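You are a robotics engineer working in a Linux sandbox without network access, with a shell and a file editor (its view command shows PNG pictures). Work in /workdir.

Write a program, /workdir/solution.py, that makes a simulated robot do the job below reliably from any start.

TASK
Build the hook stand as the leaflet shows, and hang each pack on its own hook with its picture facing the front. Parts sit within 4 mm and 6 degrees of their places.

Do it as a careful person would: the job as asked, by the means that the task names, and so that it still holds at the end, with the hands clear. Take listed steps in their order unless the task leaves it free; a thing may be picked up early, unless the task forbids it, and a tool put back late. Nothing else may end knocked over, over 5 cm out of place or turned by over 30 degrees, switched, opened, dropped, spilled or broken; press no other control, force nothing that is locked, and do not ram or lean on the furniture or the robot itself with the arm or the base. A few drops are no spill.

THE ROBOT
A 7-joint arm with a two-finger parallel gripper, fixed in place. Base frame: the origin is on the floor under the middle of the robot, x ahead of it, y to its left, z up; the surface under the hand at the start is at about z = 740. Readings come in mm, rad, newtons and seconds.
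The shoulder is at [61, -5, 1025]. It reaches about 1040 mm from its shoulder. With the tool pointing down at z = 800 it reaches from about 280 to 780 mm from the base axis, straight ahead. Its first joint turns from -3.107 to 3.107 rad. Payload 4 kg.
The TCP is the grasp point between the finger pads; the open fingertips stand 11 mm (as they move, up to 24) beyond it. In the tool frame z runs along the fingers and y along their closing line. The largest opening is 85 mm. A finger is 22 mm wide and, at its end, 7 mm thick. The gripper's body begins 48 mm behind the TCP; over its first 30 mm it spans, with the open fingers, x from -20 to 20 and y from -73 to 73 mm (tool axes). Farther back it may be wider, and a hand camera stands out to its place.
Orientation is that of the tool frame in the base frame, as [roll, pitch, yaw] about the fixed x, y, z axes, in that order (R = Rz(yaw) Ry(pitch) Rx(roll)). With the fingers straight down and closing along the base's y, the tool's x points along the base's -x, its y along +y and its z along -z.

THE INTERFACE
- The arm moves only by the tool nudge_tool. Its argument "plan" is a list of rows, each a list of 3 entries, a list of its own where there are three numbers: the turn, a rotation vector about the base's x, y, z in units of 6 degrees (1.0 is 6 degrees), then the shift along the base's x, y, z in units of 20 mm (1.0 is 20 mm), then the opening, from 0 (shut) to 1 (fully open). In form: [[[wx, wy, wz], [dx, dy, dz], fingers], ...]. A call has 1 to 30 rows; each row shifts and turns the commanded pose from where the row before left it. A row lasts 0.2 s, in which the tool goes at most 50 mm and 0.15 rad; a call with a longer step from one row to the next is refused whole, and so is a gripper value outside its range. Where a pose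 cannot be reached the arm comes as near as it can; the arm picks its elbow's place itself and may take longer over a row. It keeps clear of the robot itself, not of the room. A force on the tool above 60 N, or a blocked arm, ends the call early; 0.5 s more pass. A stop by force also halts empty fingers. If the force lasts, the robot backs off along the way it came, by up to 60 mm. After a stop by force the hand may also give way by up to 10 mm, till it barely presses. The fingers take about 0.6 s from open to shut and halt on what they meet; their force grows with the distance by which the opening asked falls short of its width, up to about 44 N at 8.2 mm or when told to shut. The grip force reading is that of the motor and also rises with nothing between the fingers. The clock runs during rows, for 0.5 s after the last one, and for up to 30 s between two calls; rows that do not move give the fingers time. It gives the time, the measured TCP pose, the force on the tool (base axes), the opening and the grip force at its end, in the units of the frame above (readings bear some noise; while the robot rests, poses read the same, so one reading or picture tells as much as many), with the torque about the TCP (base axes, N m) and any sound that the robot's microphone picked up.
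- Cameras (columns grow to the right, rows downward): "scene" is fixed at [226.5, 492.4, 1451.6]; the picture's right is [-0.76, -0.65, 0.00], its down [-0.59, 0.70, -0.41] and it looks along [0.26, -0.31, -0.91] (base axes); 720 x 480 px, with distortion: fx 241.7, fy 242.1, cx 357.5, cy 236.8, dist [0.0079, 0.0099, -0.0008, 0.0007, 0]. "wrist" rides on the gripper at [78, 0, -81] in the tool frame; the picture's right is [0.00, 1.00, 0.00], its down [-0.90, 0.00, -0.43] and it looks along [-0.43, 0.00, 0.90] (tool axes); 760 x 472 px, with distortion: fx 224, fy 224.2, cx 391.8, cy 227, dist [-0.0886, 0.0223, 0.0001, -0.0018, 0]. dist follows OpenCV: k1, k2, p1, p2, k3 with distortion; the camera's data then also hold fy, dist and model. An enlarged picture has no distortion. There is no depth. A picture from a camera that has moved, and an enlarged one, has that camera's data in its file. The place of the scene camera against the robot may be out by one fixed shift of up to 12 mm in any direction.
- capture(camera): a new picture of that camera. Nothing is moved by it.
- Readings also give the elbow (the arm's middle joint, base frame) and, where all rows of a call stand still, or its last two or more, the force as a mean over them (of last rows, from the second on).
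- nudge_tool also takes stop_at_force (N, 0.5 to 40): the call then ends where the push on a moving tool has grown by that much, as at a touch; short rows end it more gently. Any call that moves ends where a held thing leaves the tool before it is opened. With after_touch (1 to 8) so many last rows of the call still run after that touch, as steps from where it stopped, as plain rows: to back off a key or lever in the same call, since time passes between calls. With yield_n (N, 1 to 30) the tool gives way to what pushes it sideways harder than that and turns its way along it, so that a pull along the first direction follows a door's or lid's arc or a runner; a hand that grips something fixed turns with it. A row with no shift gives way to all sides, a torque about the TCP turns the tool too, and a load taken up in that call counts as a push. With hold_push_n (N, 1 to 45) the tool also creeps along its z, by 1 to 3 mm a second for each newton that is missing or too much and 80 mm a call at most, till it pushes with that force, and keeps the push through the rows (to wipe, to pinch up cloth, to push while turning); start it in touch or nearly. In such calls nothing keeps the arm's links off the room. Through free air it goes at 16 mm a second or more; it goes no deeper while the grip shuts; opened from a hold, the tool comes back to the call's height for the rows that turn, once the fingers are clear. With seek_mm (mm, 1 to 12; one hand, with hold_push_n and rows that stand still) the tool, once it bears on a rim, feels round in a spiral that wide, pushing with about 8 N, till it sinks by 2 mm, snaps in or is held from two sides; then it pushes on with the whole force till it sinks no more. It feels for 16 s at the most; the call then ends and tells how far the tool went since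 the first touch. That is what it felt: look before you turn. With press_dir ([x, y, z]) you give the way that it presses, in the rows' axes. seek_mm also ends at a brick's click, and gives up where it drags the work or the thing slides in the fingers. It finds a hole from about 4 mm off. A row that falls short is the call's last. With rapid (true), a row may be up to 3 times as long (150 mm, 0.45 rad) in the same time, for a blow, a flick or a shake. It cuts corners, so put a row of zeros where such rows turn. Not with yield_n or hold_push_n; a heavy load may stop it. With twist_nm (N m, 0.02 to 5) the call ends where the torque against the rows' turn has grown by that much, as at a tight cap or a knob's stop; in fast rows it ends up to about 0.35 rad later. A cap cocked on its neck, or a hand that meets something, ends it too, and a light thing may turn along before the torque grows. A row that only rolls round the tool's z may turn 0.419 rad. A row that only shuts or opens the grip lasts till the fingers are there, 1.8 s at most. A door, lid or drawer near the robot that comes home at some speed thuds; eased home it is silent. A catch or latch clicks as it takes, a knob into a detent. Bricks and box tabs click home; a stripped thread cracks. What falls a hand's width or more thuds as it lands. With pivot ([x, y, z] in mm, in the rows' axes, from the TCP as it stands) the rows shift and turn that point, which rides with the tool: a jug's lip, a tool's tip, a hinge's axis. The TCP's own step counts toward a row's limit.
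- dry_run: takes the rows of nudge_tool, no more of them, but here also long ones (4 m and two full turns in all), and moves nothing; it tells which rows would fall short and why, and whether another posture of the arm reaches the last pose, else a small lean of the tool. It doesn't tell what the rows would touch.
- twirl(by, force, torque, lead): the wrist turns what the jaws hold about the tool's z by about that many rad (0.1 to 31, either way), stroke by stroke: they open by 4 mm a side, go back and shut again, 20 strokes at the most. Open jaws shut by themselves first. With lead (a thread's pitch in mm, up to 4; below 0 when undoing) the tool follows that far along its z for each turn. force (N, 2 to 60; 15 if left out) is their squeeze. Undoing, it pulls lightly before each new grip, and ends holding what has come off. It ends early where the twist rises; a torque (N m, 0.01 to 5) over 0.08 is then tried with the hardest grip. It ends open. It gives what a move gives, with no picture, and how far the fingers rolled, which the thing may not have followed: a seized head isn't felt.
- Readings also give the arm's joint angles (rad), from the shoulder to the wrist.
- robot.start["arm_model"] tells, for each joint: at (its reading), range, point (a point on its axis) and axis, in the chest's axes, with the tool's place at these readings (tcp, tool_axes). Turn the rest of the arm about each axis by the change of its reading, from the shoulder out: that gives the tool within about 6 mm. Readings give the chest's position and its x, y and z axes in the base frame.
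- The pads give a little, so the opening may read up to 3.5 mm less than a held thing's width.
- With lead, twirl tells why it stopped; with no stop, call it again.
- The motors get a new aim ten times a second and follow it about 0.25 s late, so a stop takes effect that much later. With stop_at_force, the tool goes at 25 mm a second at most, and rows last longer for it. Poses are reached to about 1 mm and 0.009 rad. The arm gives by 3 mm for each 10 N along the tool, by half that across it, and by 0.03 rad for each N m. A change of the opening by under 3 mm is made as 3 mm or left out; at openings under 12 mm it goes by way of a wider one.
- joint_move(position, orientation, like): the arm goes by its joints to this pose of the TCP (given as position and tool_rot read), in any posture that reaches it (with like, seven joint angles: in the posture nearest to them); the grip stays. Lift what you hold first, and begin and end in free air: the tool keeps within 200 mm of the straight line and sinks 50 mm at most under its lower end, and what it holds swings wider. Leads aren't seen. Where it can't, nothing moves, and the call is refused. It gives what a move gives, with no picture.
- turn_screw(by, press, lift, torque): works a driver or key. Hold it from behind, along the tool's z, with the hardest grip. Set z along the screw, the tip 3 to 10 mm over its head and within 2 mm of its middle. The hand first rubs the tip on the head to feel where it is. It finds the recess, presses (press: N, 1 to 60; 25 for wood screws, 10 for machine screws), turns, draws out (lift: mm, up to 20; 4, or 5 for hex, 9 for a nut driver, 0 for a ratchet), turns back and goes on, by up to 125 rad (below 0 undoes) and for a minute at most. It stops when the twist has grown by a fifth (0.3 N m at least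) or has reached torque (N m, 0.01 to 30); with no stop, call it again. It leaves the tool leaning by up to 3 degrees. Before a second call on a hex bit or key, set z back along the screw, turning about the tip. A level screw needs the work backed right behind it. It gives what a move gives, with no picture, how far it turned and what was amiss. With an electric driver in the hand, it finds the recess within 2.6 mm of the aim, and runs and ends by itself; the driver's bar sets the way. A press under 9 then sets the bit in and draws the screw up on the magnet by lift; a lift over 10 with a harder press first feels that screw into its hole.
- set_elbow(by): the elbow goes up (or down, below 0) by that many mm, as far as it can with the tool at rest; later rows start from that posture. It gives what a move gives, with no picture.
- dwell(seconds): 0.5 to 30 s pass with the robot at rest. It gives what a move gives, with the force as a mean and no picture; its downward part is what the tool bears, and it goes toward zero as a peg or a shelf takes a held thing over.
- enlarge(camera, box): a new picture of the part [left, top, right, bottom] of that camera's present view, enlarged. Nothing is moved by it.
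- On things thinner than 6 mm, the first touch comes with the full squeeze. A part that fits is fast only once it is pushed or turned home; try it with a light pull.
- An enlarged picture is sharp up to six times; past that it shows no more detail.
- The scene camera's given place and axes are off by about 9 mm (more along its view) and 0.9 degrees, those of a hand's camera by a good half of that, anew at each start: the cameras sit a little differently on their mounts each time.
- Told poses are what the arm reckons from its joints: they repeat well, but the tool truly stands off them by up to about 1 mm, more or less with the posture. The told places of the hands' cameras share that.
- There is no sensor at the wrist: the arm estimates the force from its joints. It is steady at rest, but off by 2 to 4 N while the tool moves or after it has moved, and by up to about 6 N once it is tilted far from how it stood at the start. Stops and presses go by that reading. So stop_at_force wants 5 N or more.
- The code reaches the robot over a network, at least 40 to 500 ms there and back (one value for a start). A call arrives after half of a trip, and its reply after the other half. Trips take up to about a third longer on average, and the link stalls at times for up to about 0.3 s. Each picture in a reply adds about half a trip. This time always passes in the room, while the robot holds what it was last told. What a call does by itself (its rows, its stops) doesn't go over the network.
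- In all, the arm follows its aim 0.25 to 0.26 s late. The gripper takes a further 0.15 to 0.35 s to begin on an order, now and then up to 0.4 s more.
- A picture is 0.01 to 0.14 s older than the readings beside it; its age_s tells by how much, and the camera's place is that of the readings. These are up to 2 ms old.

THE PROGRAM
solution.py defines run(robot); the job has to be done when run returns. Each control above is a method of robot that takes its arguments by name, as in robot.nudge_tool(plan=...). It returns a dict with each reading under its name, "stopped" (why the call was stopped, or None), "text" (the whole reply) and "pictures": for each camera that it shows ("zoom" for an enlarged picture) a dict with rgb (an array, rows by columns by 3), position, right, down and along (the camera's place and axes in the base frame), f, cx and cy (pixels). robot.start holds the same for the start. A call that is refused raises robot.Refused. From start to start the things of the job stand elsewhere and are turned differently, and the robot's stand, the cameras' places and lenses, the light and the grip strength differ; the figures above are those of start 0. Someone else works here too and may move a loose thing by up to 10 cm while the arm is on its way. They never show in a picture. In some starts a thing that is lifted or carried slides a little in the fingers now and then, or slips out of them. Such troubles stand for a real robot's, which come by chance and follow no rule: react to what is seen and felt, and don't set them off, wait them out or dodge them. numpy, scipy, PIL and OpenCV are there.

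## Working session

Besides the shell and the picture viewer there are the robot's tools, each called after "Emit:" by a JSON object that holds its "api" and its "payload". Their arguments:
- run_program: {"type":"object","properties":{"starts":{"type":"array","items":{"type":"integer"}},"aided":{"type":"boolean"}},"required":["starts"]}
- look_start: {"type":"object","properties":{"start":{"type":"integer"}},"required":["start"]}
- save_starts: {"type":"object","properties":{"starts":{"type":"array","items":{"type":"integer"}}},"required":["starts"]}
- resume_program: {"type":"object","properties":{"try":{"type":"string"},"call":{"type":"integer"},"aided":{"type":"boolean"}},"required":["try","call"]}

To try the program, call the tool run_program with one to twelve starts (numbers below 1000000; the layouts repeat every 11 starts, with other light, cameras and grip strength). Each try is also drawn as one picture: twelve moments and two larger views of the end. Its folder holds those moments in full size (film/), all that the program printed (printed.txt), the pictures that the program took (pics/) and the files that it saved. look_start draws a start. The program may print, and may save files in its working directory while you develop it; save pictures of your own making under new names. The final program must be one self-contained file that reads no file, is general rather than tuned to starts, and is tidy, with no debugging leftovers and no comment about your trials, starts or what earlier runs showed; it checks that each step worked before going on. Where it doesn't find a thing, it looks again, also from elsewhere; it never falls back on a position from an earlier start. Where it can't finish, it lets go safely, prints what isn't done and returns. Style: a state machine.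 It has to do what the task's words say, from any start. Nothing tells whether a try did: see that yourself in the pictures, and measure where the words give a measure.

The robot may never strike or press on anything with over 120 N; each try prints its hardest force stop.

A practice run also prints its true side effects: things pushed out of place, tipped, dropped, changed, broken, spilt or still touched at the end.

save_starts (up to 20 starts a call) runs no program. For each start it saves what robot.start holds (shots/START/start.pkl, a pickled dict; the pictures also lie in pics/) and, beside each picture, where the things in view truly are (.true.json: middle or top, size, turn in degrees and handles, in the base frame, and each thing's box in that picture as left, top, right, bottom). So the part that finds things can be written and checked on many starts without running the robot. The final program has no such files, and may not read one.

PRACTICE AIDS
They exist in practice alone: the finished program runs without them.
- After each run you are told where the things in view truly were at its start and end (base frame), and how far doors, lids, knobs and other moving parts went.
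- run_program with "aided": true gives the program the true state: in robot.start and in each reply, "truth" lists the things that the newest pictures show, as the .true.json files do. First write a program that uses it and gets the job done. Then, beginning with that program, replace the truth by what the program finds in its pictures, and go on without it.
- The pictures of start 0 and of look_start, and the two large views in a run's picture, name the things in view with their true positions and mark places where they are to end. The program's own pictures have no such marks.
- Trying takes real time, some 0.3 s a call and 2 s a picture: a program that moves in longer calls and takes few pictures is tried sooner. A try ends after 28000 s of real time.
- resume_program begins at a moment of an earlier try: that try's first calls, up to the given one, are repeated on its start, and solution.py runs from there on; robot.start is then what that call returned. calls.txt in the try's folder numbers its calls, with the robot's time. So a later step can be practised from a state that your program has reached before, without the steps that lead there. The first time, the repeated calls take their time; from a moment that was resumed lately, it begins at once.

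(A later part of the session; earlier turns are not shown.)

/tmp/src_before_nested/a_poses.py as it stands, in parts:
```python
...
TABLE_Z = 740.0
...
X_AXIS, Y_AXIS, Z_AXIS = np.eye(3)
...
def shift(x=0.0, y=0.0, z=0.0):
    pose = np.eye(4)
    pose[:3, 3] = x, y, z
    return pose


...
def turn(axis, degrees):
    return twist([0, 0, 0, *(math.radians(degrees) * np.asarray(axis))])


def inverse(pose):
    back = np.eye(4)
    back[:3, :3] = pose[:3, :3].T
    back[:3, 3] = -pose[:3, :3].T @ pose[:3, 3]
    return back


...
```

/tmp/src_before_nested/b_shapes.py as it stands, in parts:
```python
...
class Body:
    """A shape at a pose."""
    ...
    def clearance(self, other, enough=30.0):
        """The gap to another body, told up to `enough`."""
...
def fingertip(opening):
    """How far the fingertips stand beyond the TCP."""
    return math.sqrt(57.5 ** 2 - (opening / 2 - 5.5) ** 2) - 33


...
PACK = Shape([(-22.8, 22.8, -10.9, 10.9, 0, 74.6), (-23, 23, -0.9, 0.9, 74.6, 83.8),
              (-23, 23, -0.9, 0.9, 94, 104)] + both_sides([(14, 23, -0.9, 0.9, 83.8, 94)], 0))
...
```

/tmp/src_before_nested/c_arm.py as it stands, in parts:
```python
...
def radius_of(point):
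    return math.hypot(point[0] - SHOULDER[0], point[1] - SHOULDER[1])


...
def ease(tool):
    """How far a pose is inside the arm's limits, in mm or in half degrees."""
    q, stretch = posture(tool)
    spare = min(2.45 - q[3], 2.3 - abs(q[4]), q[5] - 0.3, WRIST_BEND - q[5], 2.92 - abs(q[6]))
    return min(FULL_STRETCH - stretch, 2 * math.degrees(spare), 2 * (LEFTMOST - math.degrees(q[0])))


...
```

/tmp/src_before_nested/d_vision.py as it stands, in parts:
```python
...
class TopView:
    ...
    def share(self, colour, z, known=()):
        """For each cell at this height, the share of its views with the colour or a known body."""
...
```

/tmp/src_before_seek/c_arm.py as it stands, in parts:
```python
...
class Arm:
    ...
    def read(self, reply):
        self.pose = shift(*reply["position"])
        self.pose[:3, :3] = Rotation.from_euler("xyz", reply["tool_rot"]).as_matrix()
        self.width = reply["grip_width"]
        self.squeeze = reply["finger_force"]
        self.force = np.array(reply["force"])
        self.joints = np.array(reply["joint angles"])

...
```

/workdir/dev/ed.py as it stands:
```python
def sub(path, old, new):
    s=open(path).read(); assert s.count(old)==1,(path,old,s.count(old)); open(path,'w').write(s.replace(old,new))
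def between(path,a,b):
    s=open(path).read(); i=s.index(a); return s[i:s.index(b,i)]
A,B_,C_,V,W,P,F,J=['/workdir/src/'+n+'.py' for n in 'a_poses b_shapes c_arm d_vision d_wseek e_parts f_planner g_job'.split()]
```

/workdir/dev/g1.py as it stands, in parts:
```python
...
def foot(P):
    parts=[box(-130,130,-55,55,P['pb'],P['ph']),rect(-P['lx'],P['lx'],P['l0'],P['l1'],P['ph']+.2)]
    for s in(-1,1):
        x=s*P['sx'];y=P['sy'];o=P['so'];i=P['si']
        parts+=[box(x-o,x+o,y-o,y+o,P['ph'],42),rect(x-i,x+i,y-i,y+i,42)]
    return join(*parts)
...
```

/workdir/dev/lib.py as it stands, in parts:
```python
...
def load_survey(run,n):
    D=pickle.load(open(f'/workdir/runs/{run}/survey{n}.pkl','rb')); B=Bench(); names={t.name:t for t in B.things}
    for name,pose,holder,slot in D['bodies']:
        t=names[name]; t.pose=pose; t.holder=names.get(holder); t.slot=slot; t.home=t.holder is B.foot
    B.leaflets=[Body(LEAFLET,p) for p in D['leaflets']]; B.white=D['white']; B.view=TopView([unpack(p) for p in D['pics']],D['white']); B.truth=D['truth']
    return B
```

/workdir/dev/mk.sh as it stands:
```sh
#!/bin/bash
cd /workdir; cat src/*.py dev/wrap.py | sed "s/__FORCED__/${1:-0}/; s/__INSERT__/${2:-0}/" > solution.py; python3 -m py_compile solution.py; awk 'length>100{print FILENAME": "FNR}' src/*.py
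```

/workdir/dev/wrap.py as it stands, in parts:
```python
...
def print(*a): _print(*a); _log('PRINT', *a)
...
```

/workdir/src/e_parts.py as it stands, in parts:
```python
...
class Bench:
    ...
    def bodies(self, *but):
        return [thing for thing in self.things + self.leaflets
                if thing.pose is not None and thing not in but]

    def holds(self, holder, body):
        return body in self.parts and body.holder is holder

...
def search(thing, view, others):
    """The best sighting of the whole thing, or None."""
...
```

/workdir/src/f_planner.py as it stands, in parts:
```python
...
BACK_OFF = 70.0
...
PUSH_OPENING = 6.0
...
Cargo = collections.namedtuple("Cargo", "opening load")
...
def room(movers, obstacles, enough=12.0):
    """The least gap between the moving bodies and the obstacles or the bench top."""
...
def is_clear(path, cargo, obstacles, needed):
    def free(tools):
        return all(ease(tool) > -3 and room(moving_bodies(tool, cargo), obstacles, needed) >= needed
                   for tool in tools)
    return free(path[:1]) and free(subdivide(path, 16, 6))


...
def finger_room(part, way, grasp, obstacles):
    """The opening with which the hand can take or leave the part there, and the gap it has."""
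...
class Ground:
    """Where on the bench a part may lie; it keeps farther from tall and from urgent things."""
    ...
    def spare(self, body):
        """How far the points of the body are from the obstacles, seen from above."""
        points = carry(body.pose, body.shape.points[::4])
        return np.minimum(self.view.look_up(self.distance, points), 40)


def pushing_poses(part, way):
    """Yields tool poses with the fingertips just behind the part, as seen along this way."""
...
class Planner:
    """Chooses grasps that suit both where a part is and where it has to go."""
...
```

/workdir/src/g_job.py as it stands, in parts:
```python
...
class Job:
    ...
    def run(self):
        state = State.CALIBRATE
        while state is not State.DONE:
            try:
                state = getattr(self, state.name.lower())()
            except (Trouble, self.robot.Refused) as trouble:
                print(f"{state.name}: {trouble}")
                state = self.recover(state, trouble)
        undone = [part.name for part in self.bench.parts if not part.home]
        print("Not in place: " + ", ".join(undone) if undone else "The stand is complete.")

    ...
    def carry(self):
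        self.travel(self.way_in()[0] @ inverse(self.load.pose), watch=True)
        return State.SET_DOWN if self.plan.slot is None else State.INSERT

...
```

```bash
cd /workdir && cat > /tmp/e2.py <<'EOF'
exec(open('/workdir/dev/ed.py').read())
sub(J,'''            except (Trouble, self.robot.Refused) as trouble:
''','''            except (Trouble, self.robot.Refused, ValueError, cv2.error) as trouble:
''')
EOF
python3 /tmp/e2.py && bash dev/mk.sh 1.0 1.0
```

```text
(no output)
```

Emit:
{"api": "run_program", "payload": {"starts": [61,62], "aided": true}}

```text
start 61: the program ran to its end; ended at 345 s after 129 calls; force stops 0; side effects: none; picture: runs/034_start61/film.png
truly, at the start (base frame, mm): stand foot middle [434.0, 487.0, 761.0], turned -58.0 degrees; square post middle [633.0, 326.0, 823.0], turned -59.0 degrees; square post middle [592.0, 301.0, 823.0], turned -59.0 degrees; crossbar middle [197.0, 435.0, 752.0], turned -30.0 degrees; loop hook middle [540.0, 286.0, 771.0], turned -149.0 degrees; bag clip pack middle [238.0, 580.0, 792.0], turned 52.0 degrees; loop hook middle [491.0, 256.0, 771.0], turned -149.0 degrees; jar label pack middle [316.0, 626.0, 792.0], turned -90.0 degrees; loop hook middle [441.0, 226.0, 771.0], turned -149.0 degrees; drying sachet pack middle [189.0, 640.0, 792.0], turned -32.0 degrees; snack box middle [40.0, 684.0, 750.0], turned 48.0 degrees; yellow mailer right inner wall middle [-136.0, 650.0, 741.0], turned to 0.0 degrees (shut 90.0, open 0.0); yellow mailer right wall top middle [-160.0, 675.0, 741.0], turned to 0.0 degrees (shut 90.0, open 0.0)
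truly, at the end (base frame, mm): stand foot middle [434.0, 487.0, 761.0], turned -58.0 degrees; square post middle [403.0, 603.0, 827.0], turned -58.0 degrees; square post middle [524.0, 408.0, 827.0], turned 32.0 degrees; crossbar middle [463.0, 506.0, 894.0], turned 122.0 degrees; loop hook middle [540.0, 286.0, 771.0], turned -149.0 degrees; bag clip pack middle [238.0, 580.0, 792.0], turned 52.0 degrees; loop hook middle [491.0, 256.0, 771.0], turned -149.0 degrees; jar label pack middle [316.0, 626.0, 792.0], turned -90.0 degrees; loop hook middle [429.0, 440.0, 759.0], turned -20.0 degrees; drying sachet pack middle [189.0, 640.0, 792.0], turned -32.0 degrees
truly, parts that move: yellow mailer right inner wall turns from 90 (shut) to 0 (open) degrees: 0 at the start, 0 to 0 on the way, 0 at the end; yellow mailer right wall top turns from 90 (shut) to 0 (open) degrees: 0 at the start, 0 to 0 on the way, 0 at the end
FORCED post 2 in insertion at 0.09
INSERT: the post 2 has left the fingers
FORCED crossbar in insertion at 0.45
INSERT: the crossbar has left the fingers
FORCED hook 3 in insertion at 0.28
INSERT: the hook 3 did not go in
CHOOSE: there is nowhere to put the hook 3
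Not in place: hook 1, hook 2, hook 3, blue pack, green pack, purple pack

start 62: the program ran to its end; ended at 2928 s after 783 calls; force stops 0; side effects: none; picture: runs/034_start62/film.png
truly, at the start (base frame, mm): stand foot middle [395.0, 550.0, 761.0], turned 160.0 degrees; square post middle [621.0, 385.0, 823.0], turned -44.0 degrees; square post middle [587.0, 351.0, 823.0], turned -44.0 degrees; crossbar middle [322.0, 426.0, 752.0], turned -43.0 degrees; loop hook middle [541.0, 323.0, 771.0], turned -134.0 degrees; bag clip pack middle [199.0, 650.0, 792.0], turned -75.0 degrees; loop hook middle [501.0, 282.0, 771.0], turned -134.0 degrees; jar label pack middle [237.0, 712.0, 792.0], turned -56.0 degrees; loop hook middle [460.0, 240.0, 771.0], turned -134.0 degrees; drying sachet pack middle [159.0, 528.0, 792.0], turned -34.0 degrees; hook block middle [542.0, 305.0, 762.0], turned -134.0 degrees; sale flash middle [705.0, 182.0, 783.0], turned -45.0 degrees; top rail middle [673.0, 93.0, 751.0], turned -45.0 degrees; fitting block middle [758.0, 178.0, 749.0], turned -45.0 degrees; sign frame middle [786.0, 206.0, 799.0], turned -45.0 degrees; sign stem middle [776.0, 111.0, 781.0], turned 135.0 degrees
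truly, at the end (base frame, mm): stand foot middle [386.0, 533.0, 761.0], turned 160.0 degrees; square post middle [266.0, 540.0, 827.0], turned -110.0 degrees; square post middle [482.0, 460.0, 827.0], turned -110.0 degrees; crossbar middle [374.0, 500.0, 894.0], turned -20.0 degrees; loop hook middle [386.0, 529.0, 888.0], turned 160.0 degrees; bag clip pack middle [199.0, 650.0, 792.0], turned -75.0 degrees; loop hook middle [453.0, 504.0, 888.0], turned 160.0 degrees; jar label pack middle [237.0, 712.0, 792.0], turned -56.0 degrees; loop hook middle [-94.0, 177.0, 58.0], turned 178.0 degrees; drying sachet pack middle [425.0, 384.0, 751.0], turned 76.0 degrees
FORCED post 1 in insertion at 0.39
INSERT: the post 1 has left the fingers
FORCED crossbar in insertion at 0.45
INSERT: the crossbar has left the fingers
GRIP: the hook 2 has left the fingers
FORCED hook 1 in insertion at 0.50
INSERT: the hook 1 has left the fingers
FORCED purple pack in insertion at 0.21
INSERT: the purple pack has left the fingers
CARRY: the hook 3 has left the fingers
SEEK: the hook 3 is nowhere to be seen
SEEK: the hook 3 is nowhere to be seen
SEEK: the hook 3 is nowhere to be seen
SEEK: the hook 3 is nowhere to be seen
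SEEK: the hook 3 is nowhere to be seen
CARRY: the hook 2 has left the fingers
Not in place: hook 3, blue pack, green pack, purple pack
```

```bash
cd /workdir && tail -60 runs/034_start61/log.txt | cut -c1-190
```

```text
SURVEY crossbar
   #90 t228 nudge n21 gNone p[ 146.7  430.  1269.7] F[ 0.2  0.8 -0.2] w85.1 f0.1 dq0.02 e12 
   #92 t231 nudge n8 gNone p[ 327.6  348.7 1269.6] F[-0.3 -0.5 -0.7] w85.1 f0.1 dq0.24 e11 
   #94 t234 nudge n9 gNone p[ 460.3  182.  1269.9] F[ 0.9  1.6 -0.2] w85.1 f0.0 dq0.40 e11 
   TRUE [('stand foo', [434, 487, 761], -58, 0), ('square po', [403, 603, 827], -59, 0), ('square po', [524, 408, 827], 32, 0), ('crossbar', [463, 506, 894], 122, 0), ('loop hook', [540, 286
   [('foot', [434.0, 487.0, 761.0], -58), ('hook block', [538.0, 267.0, 763.0], -149), ('blue pack', [239.0, 581.0, 792.0], 52), ('green pack', [318.0, 627.0, 792.0], 90), ('purple pack', [1
CHOOSE crossbar
SEEK crossbar
   #96 t239 nudge n9 gNone p[ 452.7  337.6 1138.5] F[0.5 0.9 0.9] w85.1 f0.0 dq0.43 e24 
   #98 t244 nudge n22 gNone p[ 294.2  457.1 1138.9] F[0.5 0.2 0.2] w85.1 f0.0 dq0.08 e25 
   #100 t251 nudge n30 gNone p[ 341.4  422.8 1127.2] F[1.3 0.3 0.4] w85.1 f0.0 dq0.43 e80 
   #101 t256 nudge n18 gNone p[ 345.9  385.  1124.3] F[0.7 1.  0.4] w85.1 f0.1 dq0.42 e35 
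 seek30 crossbar spot [464.1 505.8 894.6] n3 r0.90 at [463.9 506.  895. ] tilt 1 [([463.0, 506.0, 894.0], 0)]
  cpu 31.2
CHOOSE crossbar
  plan hook 3 slot 2 lean 0 cost 0.0 w13.6 open 35.6/35.6 
APPROACH hook 3
   #103 t290 nudge n21 gNone p[457.4 200.3 958.3] F[ 0.2  0.4 -0.6] w36.3 f0.1 dq0.40 e91 
 w31 hook block r0.93 v731 f412 d[ 0.1 -0.7 -0. ] [ 0. -0.  0.] at[537.8 267.8 762.5]
   #105 t296 nudge n7 g15 p[457.7 199.7 863.2] F[1.6 0.1 0.6] w36.3 f0.0 dq0.34 e59 
 m32 hook 3 r0.81 v273 f1276 d[ 1.2 -0.4 -0.1] [ 0.6  0.1 -0.2] at[441.5 225.3 771.5]
      err[ 0.5 -0.7  0.5] tilt 0.6/1 yaw -149/-149
GRIP hook 3
   #107 t297 nudge n1 gNone p[456.5 200.2 863. ] F[0.7 0.6 0.2] w36.3 f0.0 dq0.35 e59 
   #108 t301 nudge n11 g10 p[456.1 198.9 793.4] F[ 1.2 -0.8 -0.4] w36.3 f0.0 dq0.32 e38 
   #109 t303 nudge n2 gNone p[456.1 199.  793.5] F[ 1.1 -0.5 -0.3] w14.1 f32.0 dq0.32 e37 
 m33 hook 3 r0.73 v240 f992 d[-0.9  0.1  0.3] [-0.1  0.3  0.1] at[441.6 225.4 772.1]
      err[ 0.6 -0.6  1.1] tilt 0.5/1 yaw -149/-149
   #111 t306 nudge n8 g14 p[455.7 198.6 833.6] F[ 1.6 -0.3 -1.6] w14.1 f31.8 dq0.35 e50 
CARRY hook 3
   #112 t313 nudge n28 gNone p[498.9 441.9 971.8] F[ 1.3 -0.7  0.7] w13.7 f31.7 dq0.00 e53 
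 w34 foot r0.93 v2026 f412 d[-0.2 -0.4 -0. ] [ 0. -0. -0.] at[434.  487.3 761. ]
   #114 t315 nudge n4 g15 p[499.3 441.7 949.1] F[ 1.9 -1.2  0. ] w13.7 f31.6 dq0.01 e62 
INSERT hook 3
 m35 hook 3 r0.76 v283 f986 d[ 1.5  0.1 -2.9] [-0.2  1.   0.1] at[474.  425.3 925. ]
      err[ 2.  -0.7 -2. ] tilt 0.9/1 yaw -58/-58
 m36 crossbar r0.90 v339 f302 d[-0.4 -0.4  0. ] [0.  0.  0.1] at[463.3 506.1 895. ]
      err[0.3 0.1 1. ] tilt 0.6/0 yaw -58/122
   #117 t319 nudge n3 gNone p[497.8 443.6 951.9] F[ 1.5  0.5 -1. ] w13.7 f31.9 dq0.00 e61 
   #118 t321 nudge n9 g14.0 p[497.8 443.5 939.3] F[ 0.8  0.6 -0.9] w13.7 f32.5 dq0.00 e65 
   #119 t323 nudge n2 gNone p[497.7 443.5 939.5] F[ 0.6  0.4 -0.5] w21.8 f0.1 dq0.00 e65 
   #120 t324 nudge n2 gNone p[497.7 443.5 939.5] F[ 0.7  0.5 -0.4] w21.8 f0.3 dq0.00 e65 
   #121 t325 nudge n2 gNone p[497.7 443.4 939.7] F[0.8 0.4 0. ] w14.8 f31.8 dq0.00 e65 
PRINT FORCED hook 3 in insertion at 0.28
   #122 t328 nudge n14 g14.0 p[499.6 445.  940.6] F[ 0.8 -1.2  1.2] w14.4 f32.1 dq0.00 e63 stopped in row 9: the force on the tool changed by as much as was asked; the commanded pose now lie
PRINT INSERT: the hook 3 did not go in
   #123 t330 nudge n5 g10 p[499.3 443.8 950.9] F[ 1.3 -0.4 -0.5] w14.4 f32.1 dq0.00 e58 
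INSERT hook 3
 m37 hook 3 r0.65 v213 f1007 d[ 6.3 -0.7 16.3] [ 0.3 -0.6  0. ] at[476.9 421.5 943. ]
      err[ 0.9 -5.5 33. ] tilt 0.6/11 yaw -58/-59
CHOOSE hook 3
PRINT CHOOSE: there is nowhere to put the hook 3
  cpu 4.1
PARK hook 3
   #125 t337 nudge n30 g8 p[499.9 444.5 941.2] F[ 0.9 -0.1  0.1] w14.4 f31.8 dq0.01 e60 stopped in row 6: the force on the tool changed by as much as was asked; the commanded pose now lies o
   #126 t338 nudge n2 gNone p[499.  443.8 940.8] F[ 1.8 -0.2  0.1] w30.0 f0.1 dq0.01 e61 
   #127 t341 nudge n10 gNone p[ 498.2  444.5 1010.5] F[ 0.4  1.  -0.4] w30.0 f0.0 dq0.01 e35 
   #128 t344 nudge n13 gNone p[ 368.8  312.2 1269.5] F[ 0.6 -0.2  0.5] w30.0 f0.1 dq0.18 e12 
   TRUE [('stand foo', [434, 487, 761], -58, 0), ('square po', [403, 603, 827], -58, 0), ('square po', [524, 408, 827], 32, 0), ('crossbar', [463, 506, 894], 122, 0), ('loop hook', [540, 286
PRINT Not in place: hook 1, hook 2, hook 3, blue pack, green pack, purple pack
```

```bash
cd /workdir && python3 dev/brief.py 034_start62 | grep -v -E 'cpu' | cut -c1-190 | head -90
```

```text
===== 034_start62
[INSERT post 1] PRINT FORCED post 1 in insertion at 0.39
[INSERT post 1]  #60 t144 nudge n8 g14.0 p[483. 462.7 926.1] F[ 2.6 0. -0.5] w0.0 f18.6 dq0.06 e70 stopped in row 2: the held thing left the tool
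[INSERT post 1] PRINT INSERT: the post 1 has left the fingers
[SEEK post 1]  seek16 post 1 spot [481.1 461. 827. ] n3 r0.88 at [481.9 460.1 827.6] tilt 180 [([482.0, 460.0, 827.0], 0)]
[INSERT crossbar] PRINT FORCED crossbar in insertion at 0.45
[INSERT crossbar]  #111 t280 nudge n7 g14.0 p[374.2 501.8 926.9] F[0.6 0.4 0. ] w0.0 f19.7 dq0.01 e80 stopped in row 4: the force on the tool changed by as much as was asked
[INSERT crossbar] PRINT INSERT: the crossbar has left the fingers
[SEEK crossbar]  seek32 crossbar spot [374. 500.5 894.6] n3 r0.90 at [374. 500. 894.3] tilt 0 [([374.0, 500.0, 894.0], 0)]
[GRIP hook 2]  #154 t414 nudge n8 g14 p[522.9 261. 829. ] F[-1.2 -0.6 -0.6] w0.0 f19.2 dq0.07 e72 stopped in row 6: the held thing left the tool
[GRIP hook 2] PRINT GRIP: the hook 2 has left the fingers
[SEEK hook 2]  seek44 hook 2 spot [501.2 280.2 760. ] n3 r0.82 at [500.7 280.5 772. ] tilt 1 [([500.0, 282.0, 771.0], 1)]
[INSERT hook 1] PRINT FORCED hook 1 in insertion at 0.50
[INSERT hook 1]  #212 t572 nudge n14 g14.0 p[443. 477.5 929.3] F[0.1 0.6 0.2] w0.0 f14.3 dq0.35 e70 stopped in row 11: the force on the tool changed by as much as was asked
[INSERT hook 1] PRINT INSERT: the hook 1 has left the fingers
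[SEEK hook 1]  seek61 hook 1 spot [451.9 504.5 889.9] n3 r0.83 at [451.5 503.5 887.9] tilt 3 [([452.0, 504.0, 888.0], 4)]
[INSERT purple pack]  m72 purple pack r0.88 v306 f544 d[ -0.1 2.7 -13.1] [0.8 0. 0.2] err[ 0. -1.1 -0.8] tilt 0.6/0 yaw 160/160
[INSERT purple pack] PRINT FORCED purple pack in insertion at 0.21
[INSERT purple pack] PRINT INSERT: the purple pack has left the fingers
[SEEK purple pack]  seek78 purple pack spot [317.9 555.4 837.5] n3 r0.91 at [308.6 531.5 762.7] tilt 90 [([308.0, 532.0, 762.0], 90)]
[CHOOSE hook 1]  plan hook 3 slot None lean 0 cost 0.0 w13.6 open 35.6/35.6 spot [295.1 330.1 772.7] up [0. 0.1 1. ]
[GRIP hook 3]  m88 hook 3 r0.69 v245 f833 d[ 0.1 0.2 -0.1] [-0.1 0.1 -0.1] err[-0.6 -0.6 0.8] tilt 3.5/3 yaw 160/160
[CARRY hook 3]  #293 t810 nudge n15 gNone p[296.1 330. 974. ] F[0.8 0.6 0.6] w0.0 f18.0 dq0.01 e89 stopped in row 15: the held thing left the tool
[CARRY hook 3] PRINT CARRY: the hook 3 has left the fingers
[SURVEY hook 3]  #294 t814 nudge n18 gNone p[ 105.7 438. 1269.6] F[-0.9 0.1 -1.1] w85.0 f0.0 dq0.09 e11 heard: thud
[SEEK hook 3]  seek89 hook 3 spot [464.8 241.5 748. ] n3 None [([452.0, 505.0, 888.0], 2)]
[SEEK hook 3]  seek90 hook 3 spot [513.9 286.9 748. ] n3 None [([452.0, 505.0, 888.0], 2)]
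[SEEK hook 3]  seek91 hook 3 spot [550.9 330.9 748. ] n3 None [([452.0, 505.0, 888.0], 2)]
[SEEK hook 3]  seek92 hook 3 spot [612.4 374.3 775. ] n3 None [([452.0, 505.0, 888.0], 2)]
[SEEK hook 3] PRINT SEEK: the hook 3 is nowhere to be seen
[SEEK hook 3]  seek93 hook 3 spot [464.2 242.8 748. ] n3 None [([452.0, 505.0, 888.0], 2)]
[SEEK hook 3]  seek94 hook 3 spot [513.7 287.3 748. ] n3 None [([452.0, 505.0, 888.0], 2)]
[SEEK hook 3]  seek95 hook 3 spot [554.1 329.9 748. ] n3 None [([452.0, 505.0, 888.0], 2)]
[SEEK hook 3]  seek96 hook 3 spot [612.3 385.4 775. ] n3 None [([452.0, 505.0, 888.0], 2)]
[SEEK hook 3]  seek97 hook 3 spot [608.7 336.2 775. ] n3 None [([452.0, 505.0, 888.0], 2)]
[SEEK hook 3]  seek98 hook 3 spot [500. 211.5 775. ] n3 None [([452.0, 505.0, 888.0], 2)]
[SEEK hook 3] PRINT SEEK: the hook 3 is nowhere to be seen
[SEEK hook 3]  seek99 hook 3 spot [471.5 234.3 748. ] n3 None [([452.0, 505.0, 888.0], 2)]
[SEEK hook 3]  seek100 hook 3 spot [516.5 282.8 748. ] n3 None [([452.0, 505.0, 888.0], 2)]
[SEEK hook 3]  seek101 hook 3 spot [611.7 362.5 775. ] n3 None [([452.0, 505.0, 888.0], 2)]
[SEEK hook 3]  seek102 hook 3 spot [573.5 578.3 775. ] n2 None [([452.0, 505.0, 888.0], 2)]
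[SEEK hook 3]  seek103 hook 3 spot [527.6 631.3 775. ] n1 None [([452.0, 505.0, 888.0], 2)]
[SEEK hook 3]  seek104 hook 3 spot [478.8 686. 760. ] n2 None [([385.0, 529.0, 888.0], 2)]
[SEEK hook 3]  seek105 hook 3 spot [604.6 530.2 775. ] n2 None [([452.0, 505.0, 888.0], 2)]
[SEEK hook 3]  seek106 hook 3 spot [517.5 728.7 800. ] n3 None [([452.0, 505.0, 888.0], 2)]
[SEEK hook 3] PRINT SEEK: the hook 3 is nowhere to be seen
[SEEK hook 3]  seek107 hook 3 spot [472.1 235.8 748. ] n3 None [([452.0, 505.0, 888.0], 2)]
[SEEK hook 3]  seek108 hook 3 spot [512.2 286.2 748. ] n3 None [([452.0, 505.0, 888.0], 2)]
[SEEK hook 3]  seek109 hook 3 spot [609.6 360.5 775. ] n3 None [([452.0, 505.0, 888.0], 2)]
[SEEK hook 3]  seek110 hook 3 spot [565.2 592.6 775. ] n2 None [([452.0, 505.0, 888.0], 2)]
[SEEK hook 3]  seek111 hook 3 spot [603.5 542.7 775. ] n2 None [([452.0, 505.0, 888.0], 2)]
[SEEK hook 3]  seek112 hook 3 spot [484. 666.6 760. ] n2 None [([452.0, 505.0, 888.0], 2)]
[SEEK hook 3]  seek113 hook 3 spot [544. 330.6 748. ] n3 None [([452.0, 505.0, 888.0], 2)]
[SEEK hook 3]  seek114 hook 3 spot [494.1 196.1 760. ] n3 None [([452.0, 505.0, 888.0], 2)]
[SEEK hook 3] PRINT SEEK: the hook 3 is nowhere to be seen
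[SEEK hook 3]  seek115 hook 3 spot [471.9 235.1 748. ] n3 None [([452.0, 505.0, 888.0], 2)]
[SEEK hook 3]  seek116 hook 3 spot [514. 286.5 748. ] n3 None [([452.0, 505.0, 888.0], 2)]
[SEEK hook 3]  seek117 hook 3 spot [607.8 358.9 775. ] n3 None [([452.0, 505.0, 888.0], 2)]
[SEEK hook 3]  seek118 hook 3 spot [543.3 332.1 748. ] n3 None [([452.0, 505.0, 888.0], 2)]
[SEEK hook 3]  seek119 hook 3 spot [497.8 198.1 760. ] n3 None [([452.0, 505.0, 888.0], 2)]
[SEEK hook 3]  seek120 hook 3 spot [251.6 522.9 748. ] n3 None [([385.0, 529.0, 888.0], 2)]
[SEEK hook 3]  seek121 hook 3 spot [630. 403.4 775. ] n3 None [([452.0, 505.0, 888.0], 2)]
[SEEK hook 3]  seek122 hook 3 spot [584.7 554.7 775. ] n2 None [([452.0, 505.0, 888.0], 2)]
[SEEK hook 3] PRINT SEEK: the hook 3 is nowhere to be seen
[CHOOSE hook 1]  plan hook 2 slot None lean 0 cost 0.0 w13.6 open 35.6/35.6 spot [350.3 337.4 772.7] up [0. 0.1 1. ]
[SET_DOWN hook 2]  #630 t2530 nudge n14 g6 p[349.6 340.4 778.5] F[-1.1 -1.5 0.7] w13.6 f23.5 dq0.14 e29 stopped in row 13: the force on the tool changed by as much as was asked
[CHOOSE hook 2]  plan hook 1 slot None lean 0 cost 0.0 w13.6 open 35.6/35.6 spot [384. 276.8 772.7] up [0. 0.1 1. ]
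[GRIP hook 1]  m135 hook 1 r0.68 v239 f833 d[-0.4 -0.2 -0.3] [-0.1 -0. -0. ] err[ 0.4 -1.2 -0.3] tilt 4.4/4 yaw 160/160
[CHOOSE crossbar]  plan crossbar slot None lean 0 cost 0.0 w8 open 30/30 spot [172. 466.8 740. ] up [0. 0. 1.]
[CHOOSE post 1]  plan purple pack slot None lean 75 cost 135.0 w46 open 68/68 spot [475.3 372.4 750.9] up [ 0. -1. 0.]
[SET_DOWN purple pack]  #689 t2688 nudge n14 g6 p[451.7 378. 767.3] F[-2. 0. -0.3] w45.5 f6.4 dq0.17 e89 stopped in row 12: the force on the tool changed by as much as was asked
[CARRY hook 2]  #724 t2770 nudge n24 gNone p[349.1 337.6 875.2] F[ 0.7 -2.4 -1.3] w0.0 f19.6 dq0.11 e57 stopped in row 4: the held thing left the tool
[CARRY hook 2] PRINT CARRY: the hook 2 has left the fingers
[SEEK hook 2]  seek174 hook 2 spot [329. 343.5 775. ] n3 r0.80 at [324.4 343.2 754.3] tilt 5 [([323.0, 343.0, 754.0], 5)]
[PARK] PRINT Not in place: hook 3, blue pack, green pack, purple pack
END ba(216,-46,52 y125 t0) cr(-0,35,154 y0 t0) dr(-88,127,11 y276 t90) ja(201,-117,52 y144 t0) lo(-1,4,148 y0 t2) lo(-73,4,148 y0 t2) lo(329,499,-682 y18 t90) sq(-115,36,87 y0 t0) sq(115,34,
```

View /workdir/runs/034_start62/film.png

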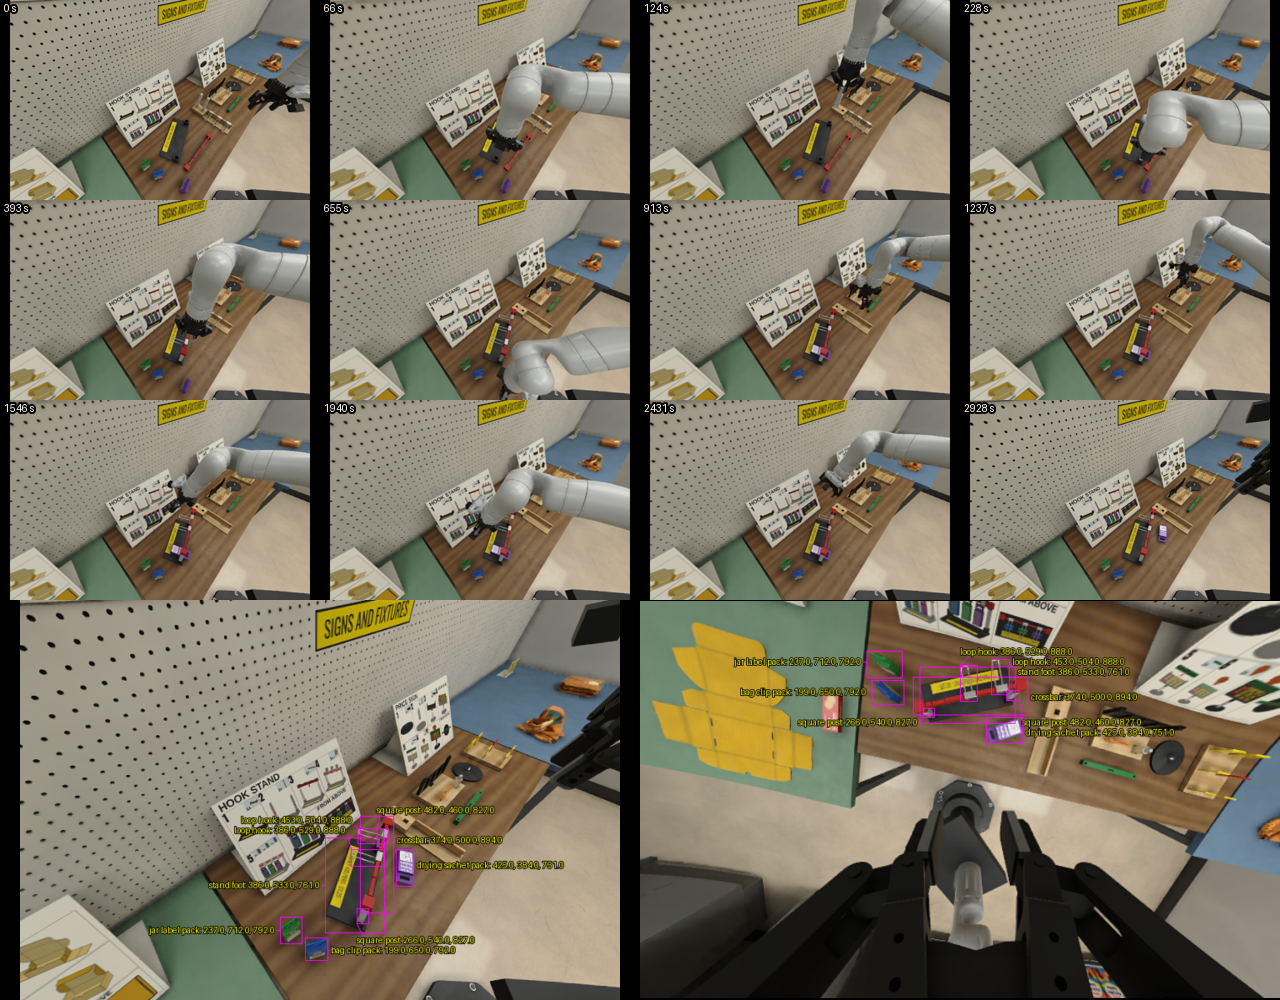

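```bash
cd /workdir && grep -n -B8 -A3 'hook 3 has left' runs/034_start62/log.txt | cut -c1-170; ls runs/034_start62/survey*.pkl; cat dev/d10.py; cat dev/cover.py
```

```text
445-   #288 t797 nudge n1 gNone p[308.  530.6 980.2] F[-1.1  0.4 -0.5] w35.3 f0.1 dq0.15 e54 
446-   #289 t801 nudge n11 g10 p[306.  526.4 912. ] F[-0.3  0.7 -0.8] w35.3 f0.1 dq0.15 e76 
447-   #290 t803 nudge n2 gNone p[305.9 526.5 912.2] F[-0.2  0.7 -0.7] w13.6 f23.6 dq0.15 e76 
448- m88 hook 3 r0.69 v245 f833 d[ 0.1  0.2 -0.1] [-0.1  0.1 -0.1] at[316.4 553.4 888.8]
449-      err[-0.6 -0.6  0.8] tilt 3.5/3 yaw 160/160
450-   #292 t806 nudge n9 g14 p[306.5 529.3 950.7] F[-0.2 -1.  -0.7] w13.6 f23.7 dq0.16 e64 
451-CARRY hook 3
452-   #293 t810 nudge n15 gNone p[296.1 330.  974. ] F[0.8 0.6 0.6] w0.0 f18.0 dq0.01 e89 stopped in row 15: the held thing left the tool; the commanded pose is now the 
453:PRINT CARRY: the hook 3 has left the fingers
454-SURVEY hook 3
455-   #294 t814 nudge n18 gNone p[ 105.7  438.  1269.6] F[-0.9  0.1 -1.1] w85.0 f0.0 dq0.09 e11  heard: thud
456-   #296 t817 nudge n8 gNone p[ 288.9  375.7 1269.7] F[-1.3 -0.8 -1.1] w85.0 f0.0 dq0.13 e12 
runs/034_start62/survey117.pkl
runs/034_start62/survey13.pkl
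runs/034_start62/survey161.pkl
runs/034_start62/survey218.pkl
runs/034_start62/survey266.pkl
runs/034_start62/survey299.pkl
runs/034_start62/survey340.pkl
runs/034_start62/survey402.pkl
runs/034_start62/survey41.pkl
runs/034_start62/survey463.pkl
runs/034_start62/survey535.pkl
runs/034_start62/survey612.pkl
runs/034_start62/survey66.pkl
runs/034_start62/survey730.pkl
exec(open('/workdir/dev/cover.py').read().split("if __name__=='__main__':\n    if sys.argv[1]=='make'")[0])
S=pickle.load(open('/workdir/dev/cover.pkl','rb'))
_c=Job.choose
def c(self):
    r=_c(self); p=self.part
    if p is not None and r is not State.PUSH and r is not State.STRAIGHTEN:
        pl=self.plan; print('  ',p.name,'from',p.middle.round(),'up',p.pose[2,:3].round(2),'w',pl.grasp.width,'->',pl.slot,None if pl.spot is None else (Body(p.shape,pl.spot).middle.round(),pl.spot[2,:3].round(2)),'tries',p.tries,flush=True)
    return r
Job.choose=c
for i in map(int,sys.argv[1:]): print(i,chain(S[i]))
exec(open('/workdir/dev/t7.py').read().split("if __name__")[0])
from scipy.spatial import ConvexHull
COM={id(POST):(0,0,0),id(BAR):(0,0,12),id(PACK):(0,0,38),id(HOOK):(0,-12,-17)}
def rests(shape):
    H=ConvexHull(shape.points); com=np.array(COM[id(shape)],float); rng=np.random.default_rng(0); out=[]
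    for d in unit(rng.normal(size=(150,3))):
        for k in range(400):
            h=(shape.points[H.vertices]-com)@d; w=np.exp((h-h.max())/0.15); p=(w@(shape.points[H.vertices]-com))/w.sum()
            d=unit(d-0.004*unit(p-(p@d)*d)*min(1,np.linalg.norm(p-(p@d)*d))*(6 if k<300 else 0.5))
        out.append(d if shape is HOOK else np.eye(3)[np.abs(d).argmax()]*np.sign(d[np.abs(d).argmax()]))
    return out
RESTS={}
def fallen(part,xy,rng,B):
    if id(part.shape) not in RESTS: RESTS[id(part.shape)]=rests(part.shape)
    for _ in range(200):
        d=RESTS[id(part.shape)][rng.integers(150)]; T=np.eye(4); T[:3,:3]=Rotation.align_vectors([[0,0,-1]],[d])[0].as_matrix()
        b=Body(part.shape,turn(Z_AXIS,rng.uniform(0,360))@T); at=xy+rng.normal(size=2)*35
        b.pose=shift(*(at-b.middle[:2]),TABLE_Z-b.lowest)@b.pose
        loc=carry(inverse(B.foot.pose),b.middle)
        if abs(loc[0])<120 and abs(loc[1])<45: b.pose=shift(z=10.05)@b.pose
        wood=B.view.look_up(B.view.wood,b.corners)
        if all(b.clearance(o)>=0 for o in B.bodies(part)) and B.view.look_up(B.view.share('wood',TABLE_Z,B.bodies()),b.middle[None])>0.5: return b.pose,d
    return None,None
def samples():
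    out=[]
    for s in range(11):
        B=bench_of(s); B.view.wood=B.view.share('wood',TABLE_Z); Pl=Planner(B); rng=np.random.default_rng(s)
        if not Pl.reach_test()(B.foot.pose,6):
            g=Pl.foot_goal(B.bodies(B.foot))
            for k in range(2): B.move(B.foot,Pl.drag(g).spot)
        for step in B.steps:
            for k in range(len(step)):
                parts=sorted([p for p in step if not p.home],key=lambda p:(p.slot!=1,radius_of(p.middle)))
                plan=None
                for part in parts:
                    plan=Pl.fitting(part)
                    if plan: break
                slot=plan.slot if plan else B.free_slots(part)[0]; goal=B.place(part.kind,slot)
                a,b=part.middle[:2],Body(part.shape,B.way_to(goal,part.kind)[0]).middle[:2]
                for j in range(3):
                    u=np.clip(rng.uniform(-0.25,1.25),0,1); pose,d=fallen(part,a+u*(b-a),rng,B)
                    if pose is not None:
                        out.append(dict(s=s,name=part.name,u=u,down=d,state=[(t.name,pose if t is part else t.pose,None if t is part else t.holder and t.holder.name,t.slot,t.home) for t in B.things]))
                part.pose=goal; part.slot=slot; part.holder=B.foot; part.home=True
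    return out
_B={}
def restore(c):
    if c['s'] not in _B: _B[c['s']]=bench_of(c['s'])
    B=_B[c['s']]; N={t.name:t for t in B.things}
    for n,p,h,slot,home in c['state']:
        t=N[n]; t.pose=p; t.holder=N.get(h); t.slot=slot; t.home=home; t.tries=0; t.facing_known=True; t.pushes=[]
    N[c['name']].tries=1
    if not hasattr(B,'first'): B.first=[Body(t.shape,t.pose) for t in bench_of(c['s']).bodies()]
    for p in B.view.pictures:
        if not hasattr(p,'fixed'): p._masks['wood']=np.maximum(p.mask('wood',B.view.white),1-uncovered(p,B.first)); p.fixed=1
    return B,N[c['name']]
def routes(B,part,plan,Pl):
    g=plan.grasp; w=Pl.way_in(part,plan.slot,plan.spot); out=B.way_out(part)[0]@plan.twin; pose=part.pose@plan.twin
    a=route(around(bearing(B.foot.middle),440,1100)@HALF_TURN@POINT_DOWN,pose@g.pose@shift(z=-BACK_OFF),Cargo(plan.take,None),B.bodies())
    b=route(out@g.pose,w[0]@g.pose,Cargo(g.width,Body(part.shape,inverse(g.pose))),B.bodies(part))
    return ('' if a else '!hover')+('' if b else '!carry')
def chain(c):
    B,lost=restore(c); line=[]
    for t in B.things: t.urgent=t is lost
    job=Job.__new__(Job); job.bench=B; job.planner=Pl=Planner(B); job.view=B.view; job.load=None; job.straightened=True; B.foot.tries=9
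    wanted=[p for p in B.parts if p.home]+[lost]
    for k in range(24):
        if all(p.home for p in wanted): return line
        state=job.choose(); part=job.part; plan=job.plan if part else None; tag='' if part is lost or not part else part.name[:2]+':'
        if state is State.PARK: return line+['NONE']
        if state is State.PUSH:
            d=plan.end[:3,3]-plan.start[:3,3]; part.pose=shift(*(d-7*unit(d)))@part.pose; low=Body(part.shape,shift(z=TABLE_Z-part.lowest)@part.pose)
            if low.clearance(B.foot)>0: part.pose=low.pose
            part.tries+=1; line.append(tag+'push'); continue
        part.pose=part.pose@inverse(plan.twin)
        line.append(tag+('fit' if plan.slot is not None else 'down')+routes(B,part,plan,Pl))
        part.urgent=False; part.pose=Pl.way_in(part,plan.slot,plan.spot)[-1]; part.home=plan.slot is not None; part.holder=B.foot if part.home else None
        if part.home: part.slot=plan.slot
        if part.kind is HOOK_KIND and abs(part.pose[2,1]+0.927)<0.01: part.pose=part.pose@turn(X_AXIS,22); part.pose=shift(z=TABLE_Z-part.lowest)@part.pose; line.append('topple')
    return line+['LOOP']
if __name__=='__main__':
    if sys.argv[1]=='make': S=samples(); pickle.dump(S,open('/workdir/dev/cover.pkl','wb')); print(len(S)); sys.exit()
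    S=pickle.load(open('/workdir/dev/cover.pkl','rb')); idx=range(int(sys.argv[1]),len(S),2) if len(sys.argv)==2 else map(int,sys.argv[2:])
    for i in idx:
        c=S[i]; t0=time.time(); r=chain(c); B,part=restore(c)
        print(i,c['s'],c['name'],'>'.join(r),f"r{radius_of(part.middle):.0f}",'down',c['down'].round(1),'foot',carry(inverse(B.foot.pose),part.middle).round(),'near',[(getattr(o,'name','leaf'),round(part.clearance(o))) for o in B.bodies(part) if part.clearance(o)<20],f'{time.time()-t0:.0f}s',flush=True)
```

```bash
cd /workdir && export OMP_NUM_THREADS=1 && cat > dev/d16.py <<'EOF'
exec(open('/workdir/dev/lib.py').read())
import re
def hull_of(view):
    wood=np.uint8(view.share('wood',TABLE_Z)>0.6); wood=cv2.morphologyEx(wood,cv2.MORPH_OPEN,np.ones((5,5),np.uint8))
    n,lab,st,_=cv2.connectedComponentsWithStats(wood); k=1+st[1:,4].argmax()
    return cv2.convexHull(np.float32(view.cells[lab==k]))
rows=[]
for d in sorted(glob.glob('/workdir/runs/0[23]*')):
    run=d.split('/')[-1]
    try: L=open(d+'/log.txt').read().split('\n')
    except Exception: continue
    ns=sorted(int(f.split('survey')[-1][:-4]) for f in glob.glob(d+'/survey*.pkl'))
    H=None
    for i,l in enumerate(L):
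        m=re.match(r'PRINT (\w+): the (.*) has left',l)
        if not m: continue
        if H is None:
            try: H=hull_of(load_survey(run,ns[0]).view)
            except Exception: break
        forced=any('FORCED' in x for x in L[i-3:i]); p=next(re.search(r' p\[([^\]]*)\]',x).group(1) for x in L[i::-1] if ' p[' in x); p=np.array(p.split(),float)
        at=next((re.search(r'at \[([^\]]*)\]',x).group(1) for x in L[i:] if x.startswith(' seek') and m.group(2) in x and ' at [' in x),None)
        at=None if at is None else np.array(at.split(),float)
        e=lambda q: round(cv2.pointPolygonTest(H,(float(q[0]),float(q[1])),True))
        rows.append((m.group(2)[:2] if 'pack' not in m.group(2) else 'pa',run,m.group(1),'F' if forced else 'n',round(p[2]),e(p),None if at is None else round(math.dist(p[:2],at[:2])),None if at is None else e(at)))
for r in sorted(rows): print(*r)
EOF
python3 dev/d16.py
```

```text
cr 022_start9 CARRY n 990 177 18 177
cr 024_start34 CARRY n 972 213 9 220
cr 030_start39 CARRY F 970 117 17 101
cr 030_start41 CARRY F 908 79 1 80
cr 032_start53 CARRY F 984 216 21 238
cr 032_start54 CARRY n 901 119 39 81
cr 032_start54 GRIP n 785 120 0 120
cr 033_start57 INSERT F 927 248 None None
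cr 033_start58 INSERT F 927 237 None None
cr 033_start59 INSERT F 926 186 None None
cr 033_start60 INSERT F 927 222 None None
cr 034_start61 INSERT F 927 221 1 222
cr 034_start62 INSERT F 927 217 2 216
ho 030_start39 CARRY F 979 206 81 264
ho 030_start41 CARRY F 973 204 100 111
ho 032_start53 CARRY F 976 211 172 120
ho 032_start53 CARRY n 813 57 58 115
ho 032_start54 CARRY F 982 264 137 258
ho 032_start54 CARRY n 970 146 142 262
ho 032_start55 CARRY F 980 230 21 242
ho 032_start56 CARRY F 978 174 50 174
ho 032_start56 CARRY n 977 226 199 53
ho 034_start62 CARRY n 875 83 25 69
ho 034_start62 CARRY n 974 40 None None
ho 034_start62 GRIP n 829 151 30 149
ho 034_start62 INSERT F 929 248 27 233
pa 021_start10 CARRY n 1177 232 99 278
pa 021_start8 CARRY n 951 116 None None
pa 024_start34 CARRY n 945 125 5 127
pa 024_start37 CARRY n 949 90 6 92
pa 030_start39 CARRY F 994 54 74 -18
pa 030_start41 CARRY F 1014 173 121 55
pa 032_start54 CARRY F 1016 192 14 179
pa 032_start55 CARRY F 1004 181 149 142
pa 034_start62 INSERT F 879 218 29 192
po 021_start10 CARRY n 1081 189 65 147
po 021_start9 CARRY n 1074 138 85 123
po 021_start9 CARRY n 1078 184 69 212
po 024_start39 GRIP n 927 229 1 228
po 030_start39 CARRY F 1079 234 107 176
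po 030_start41 CARRY F 1078 227 23 229
po 032_start53 CARRY F 1078 239 37 255
po 032_start54 CARRY F 1061 178 102 91
po 032_start54 CARRY n 1028 213 13 213
po 032_start55 CARRY F 1082 274 70 237
po 033_start57 INSERT F 928 263 3 262
po 033_start58 CARRY F 962 214 3 216
po 033_start60 INSERT F 926 264 2 265
po 034_start61 INSERT F 927 154 2 152
po 034_start62 INSERT F 926 252 3 254
```

```bash
cd /workdir && export OMP_NUM_THREADS=1 && cat > dev/d17.py <<'EOF'
exec(open('/workdir/dev/lib.py').read())
run='034_start62'
B=load_survey(run,266); p=B.packs[2]
ms=sorted(glob.glob(f'/workdir/runs/{run}/m*.pkl'))
for f in ms:
    d=pickle.load(open(f,'rb'))
    if d['name']=='purple pack' and int(f[-7:-4])>78: p.pose=d['found']; print(f,d['rating']); break
p.facing_known=True; p.tries=1; p.urgent=True
rel=inverse(B.foot.pose)@p.pose; print(rel, p.lowest, [(getattr(o,'name','leaf'),round(p.clearance(o),1)) for o in B.bodies(p) if p.clearance(o)<30])
Pl=Planner(B)
if __name__=='__main__':
    print('holds',len(list(Pl.holds(p,None))))
    for c,t,g,w in Pl.holds(p,None):
        print(round(c),g.width,g.lean,carry(g.pose,[0,0,fingertip(g.width)]).round(),finger_room(p,w,g,B.bodies(p)))
    obstacles=B.bodies(p); ground=Ground(B.view,obstacles,[p])
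    for angle in range(0,360,20):
        way=turn(Z_AXIS,angle)[:3,0]; L=0
        br=lambda pose: room([Body(p.shape, shift(z=3) @ pose)], obstacles, 2)
        for length in range(15,181,15):
            if br(shift(*length*way)@p.pose)<br(p.pose)-1.5: break
            L=length
        if L:
            T=list(pushing_poses(p,way)); c=Cargo(PUSH_OPENING,None)
            T2=[t for t in T if ease(t)>0]; T3=[t for t in T2 if is_clear([t],c,[p],4)]; T4=[t for t in T3 if is_clear([t,t@shift(z=-BACK_OFF)],c,[*obstacles,p],2)]
            fr=lambda b:(lambda s:(s.min()+s.mean()-max(0,abs(radius_of(b.middle)-520)-120))/2)(ground.spare(b))
            print(angle,(inverse(B.foot.pose)[:3,:3]@way).round(1),L,len(T),len(T2),len(T3),len(T4),[round(fr(Body(PACK,shift(*l*way)@p.pose))-fr(p)-l/20) for l in range(15,L+1,15)])
EOF
python3 dev/d17.py
```

```text
/workdir/runs/034_start62/m079.pkl 0.806339733009511
[[  1.    -0.01   0.01  71.98]
 [ -0.01   0.01   1.   -24.63]
 [ -0.01  -1.     0.01  22.33]
 [  0.     0.     0.     1.  ]] 751.2233126643652 [('foot', np.float64(1.0)), ('post 2', np.float64(12.0))]
holds 18
145 46 -105 [ 0.  6. 57.] (0.0, -inf)
160 46 -105 [ 0.  0. 55.] (0.0, -inf)
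175 46 -105 [-0. -4. 54.] (0.0, -inf)
130 46 -90 [ 0.  6. 55.] (0.0, -inf)
145 46 -90 [ 0.  0. 55.] (0.0, -inf)
160 46 -90 [-0. -4. 55.] (0.0, -inf)
134 46 -75 [ 0.  6. 53.] (0.0, -inf)
146 46 -75 [ 0.  0. 55.] (0.0, -inf)
160 46 -75 [-0. -4. 56.] (0.0, -inf)
216 46 -105 [ 0.  6. 32.] (0.0, -inf)
236 46 -105 [ 0.  0. 30.] (0.0, -inf)
254 46 -105 [-0. -4. 29.] (0.0, -inf)
160 46 -90 [ 0.  6. 30.] (0.0, -inf)
175 46 -90 [ 0.  0. 30.] (0.0, -inf)
190 46 -90 [-0. -4. 30.] (0.0, -inf)
150 46 -75 [ 0.  6. 28.] (0.0, -inf)
163 46 -75 [ 0.  0. 30.] (0.0, -inf)
177 46 -75 [-0. -4. 31.] (0.0, -inf)
0 [-0.9 -0.3  0. ] 150 300 220 125 0 [-2, -4, -6, -7, -9, -11, -11, -17, -22, -27]
20 [-0.8 -0.6  0. ] 165 300 224 155 6 [-3, -6, -8, -10, -14, -19, -23, -28, -28, -27, -26]
40 [-0.5 -0.9  0. ] 150 300 207 204 98 [-4, -7, -10, -12, -18, -22, -20, -17, -14, -14]
60 [-0.2 -1.  -0. ] 165 300 223 223 123 [-4, -8, -10, -14, -19, -17, -13, -10, -8, -14, -30]
80 [ 0.2 -1.  -0. ] 30 300 215 215 112 [-4, -7]
240 [0.2 1.  0. ] 30 300 252 68 0 [2, 5]
260 [-0.2  1.   0. ] 180 300 252 72 0 [2, 4, 15, 25, 35, 45, 49, 52, 55, 57, 60, 62]
280 [-0.5  0.9  0. ] 180 300 252 129 0 [2, 2, 11, 20, 29, 37, 45, 48, 51, 53, 55, 57]
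300 [-0.8  0.6  0. ] 180 300 243 142 2 [0, 2, 3, 10, 16, 23, 29, 35, 42, 44, 46, 48]
320 [-0.9  0.3  0. ] 150 300 231 130 1 [0, 0, 0, 0, 0, 3, 6, 9, 12, 15]
340 [-1.  0.  0.] 150 300 224 126 0 [-1, -2, -2, -4, -4, -5, -5, -6, -7, -7]
```

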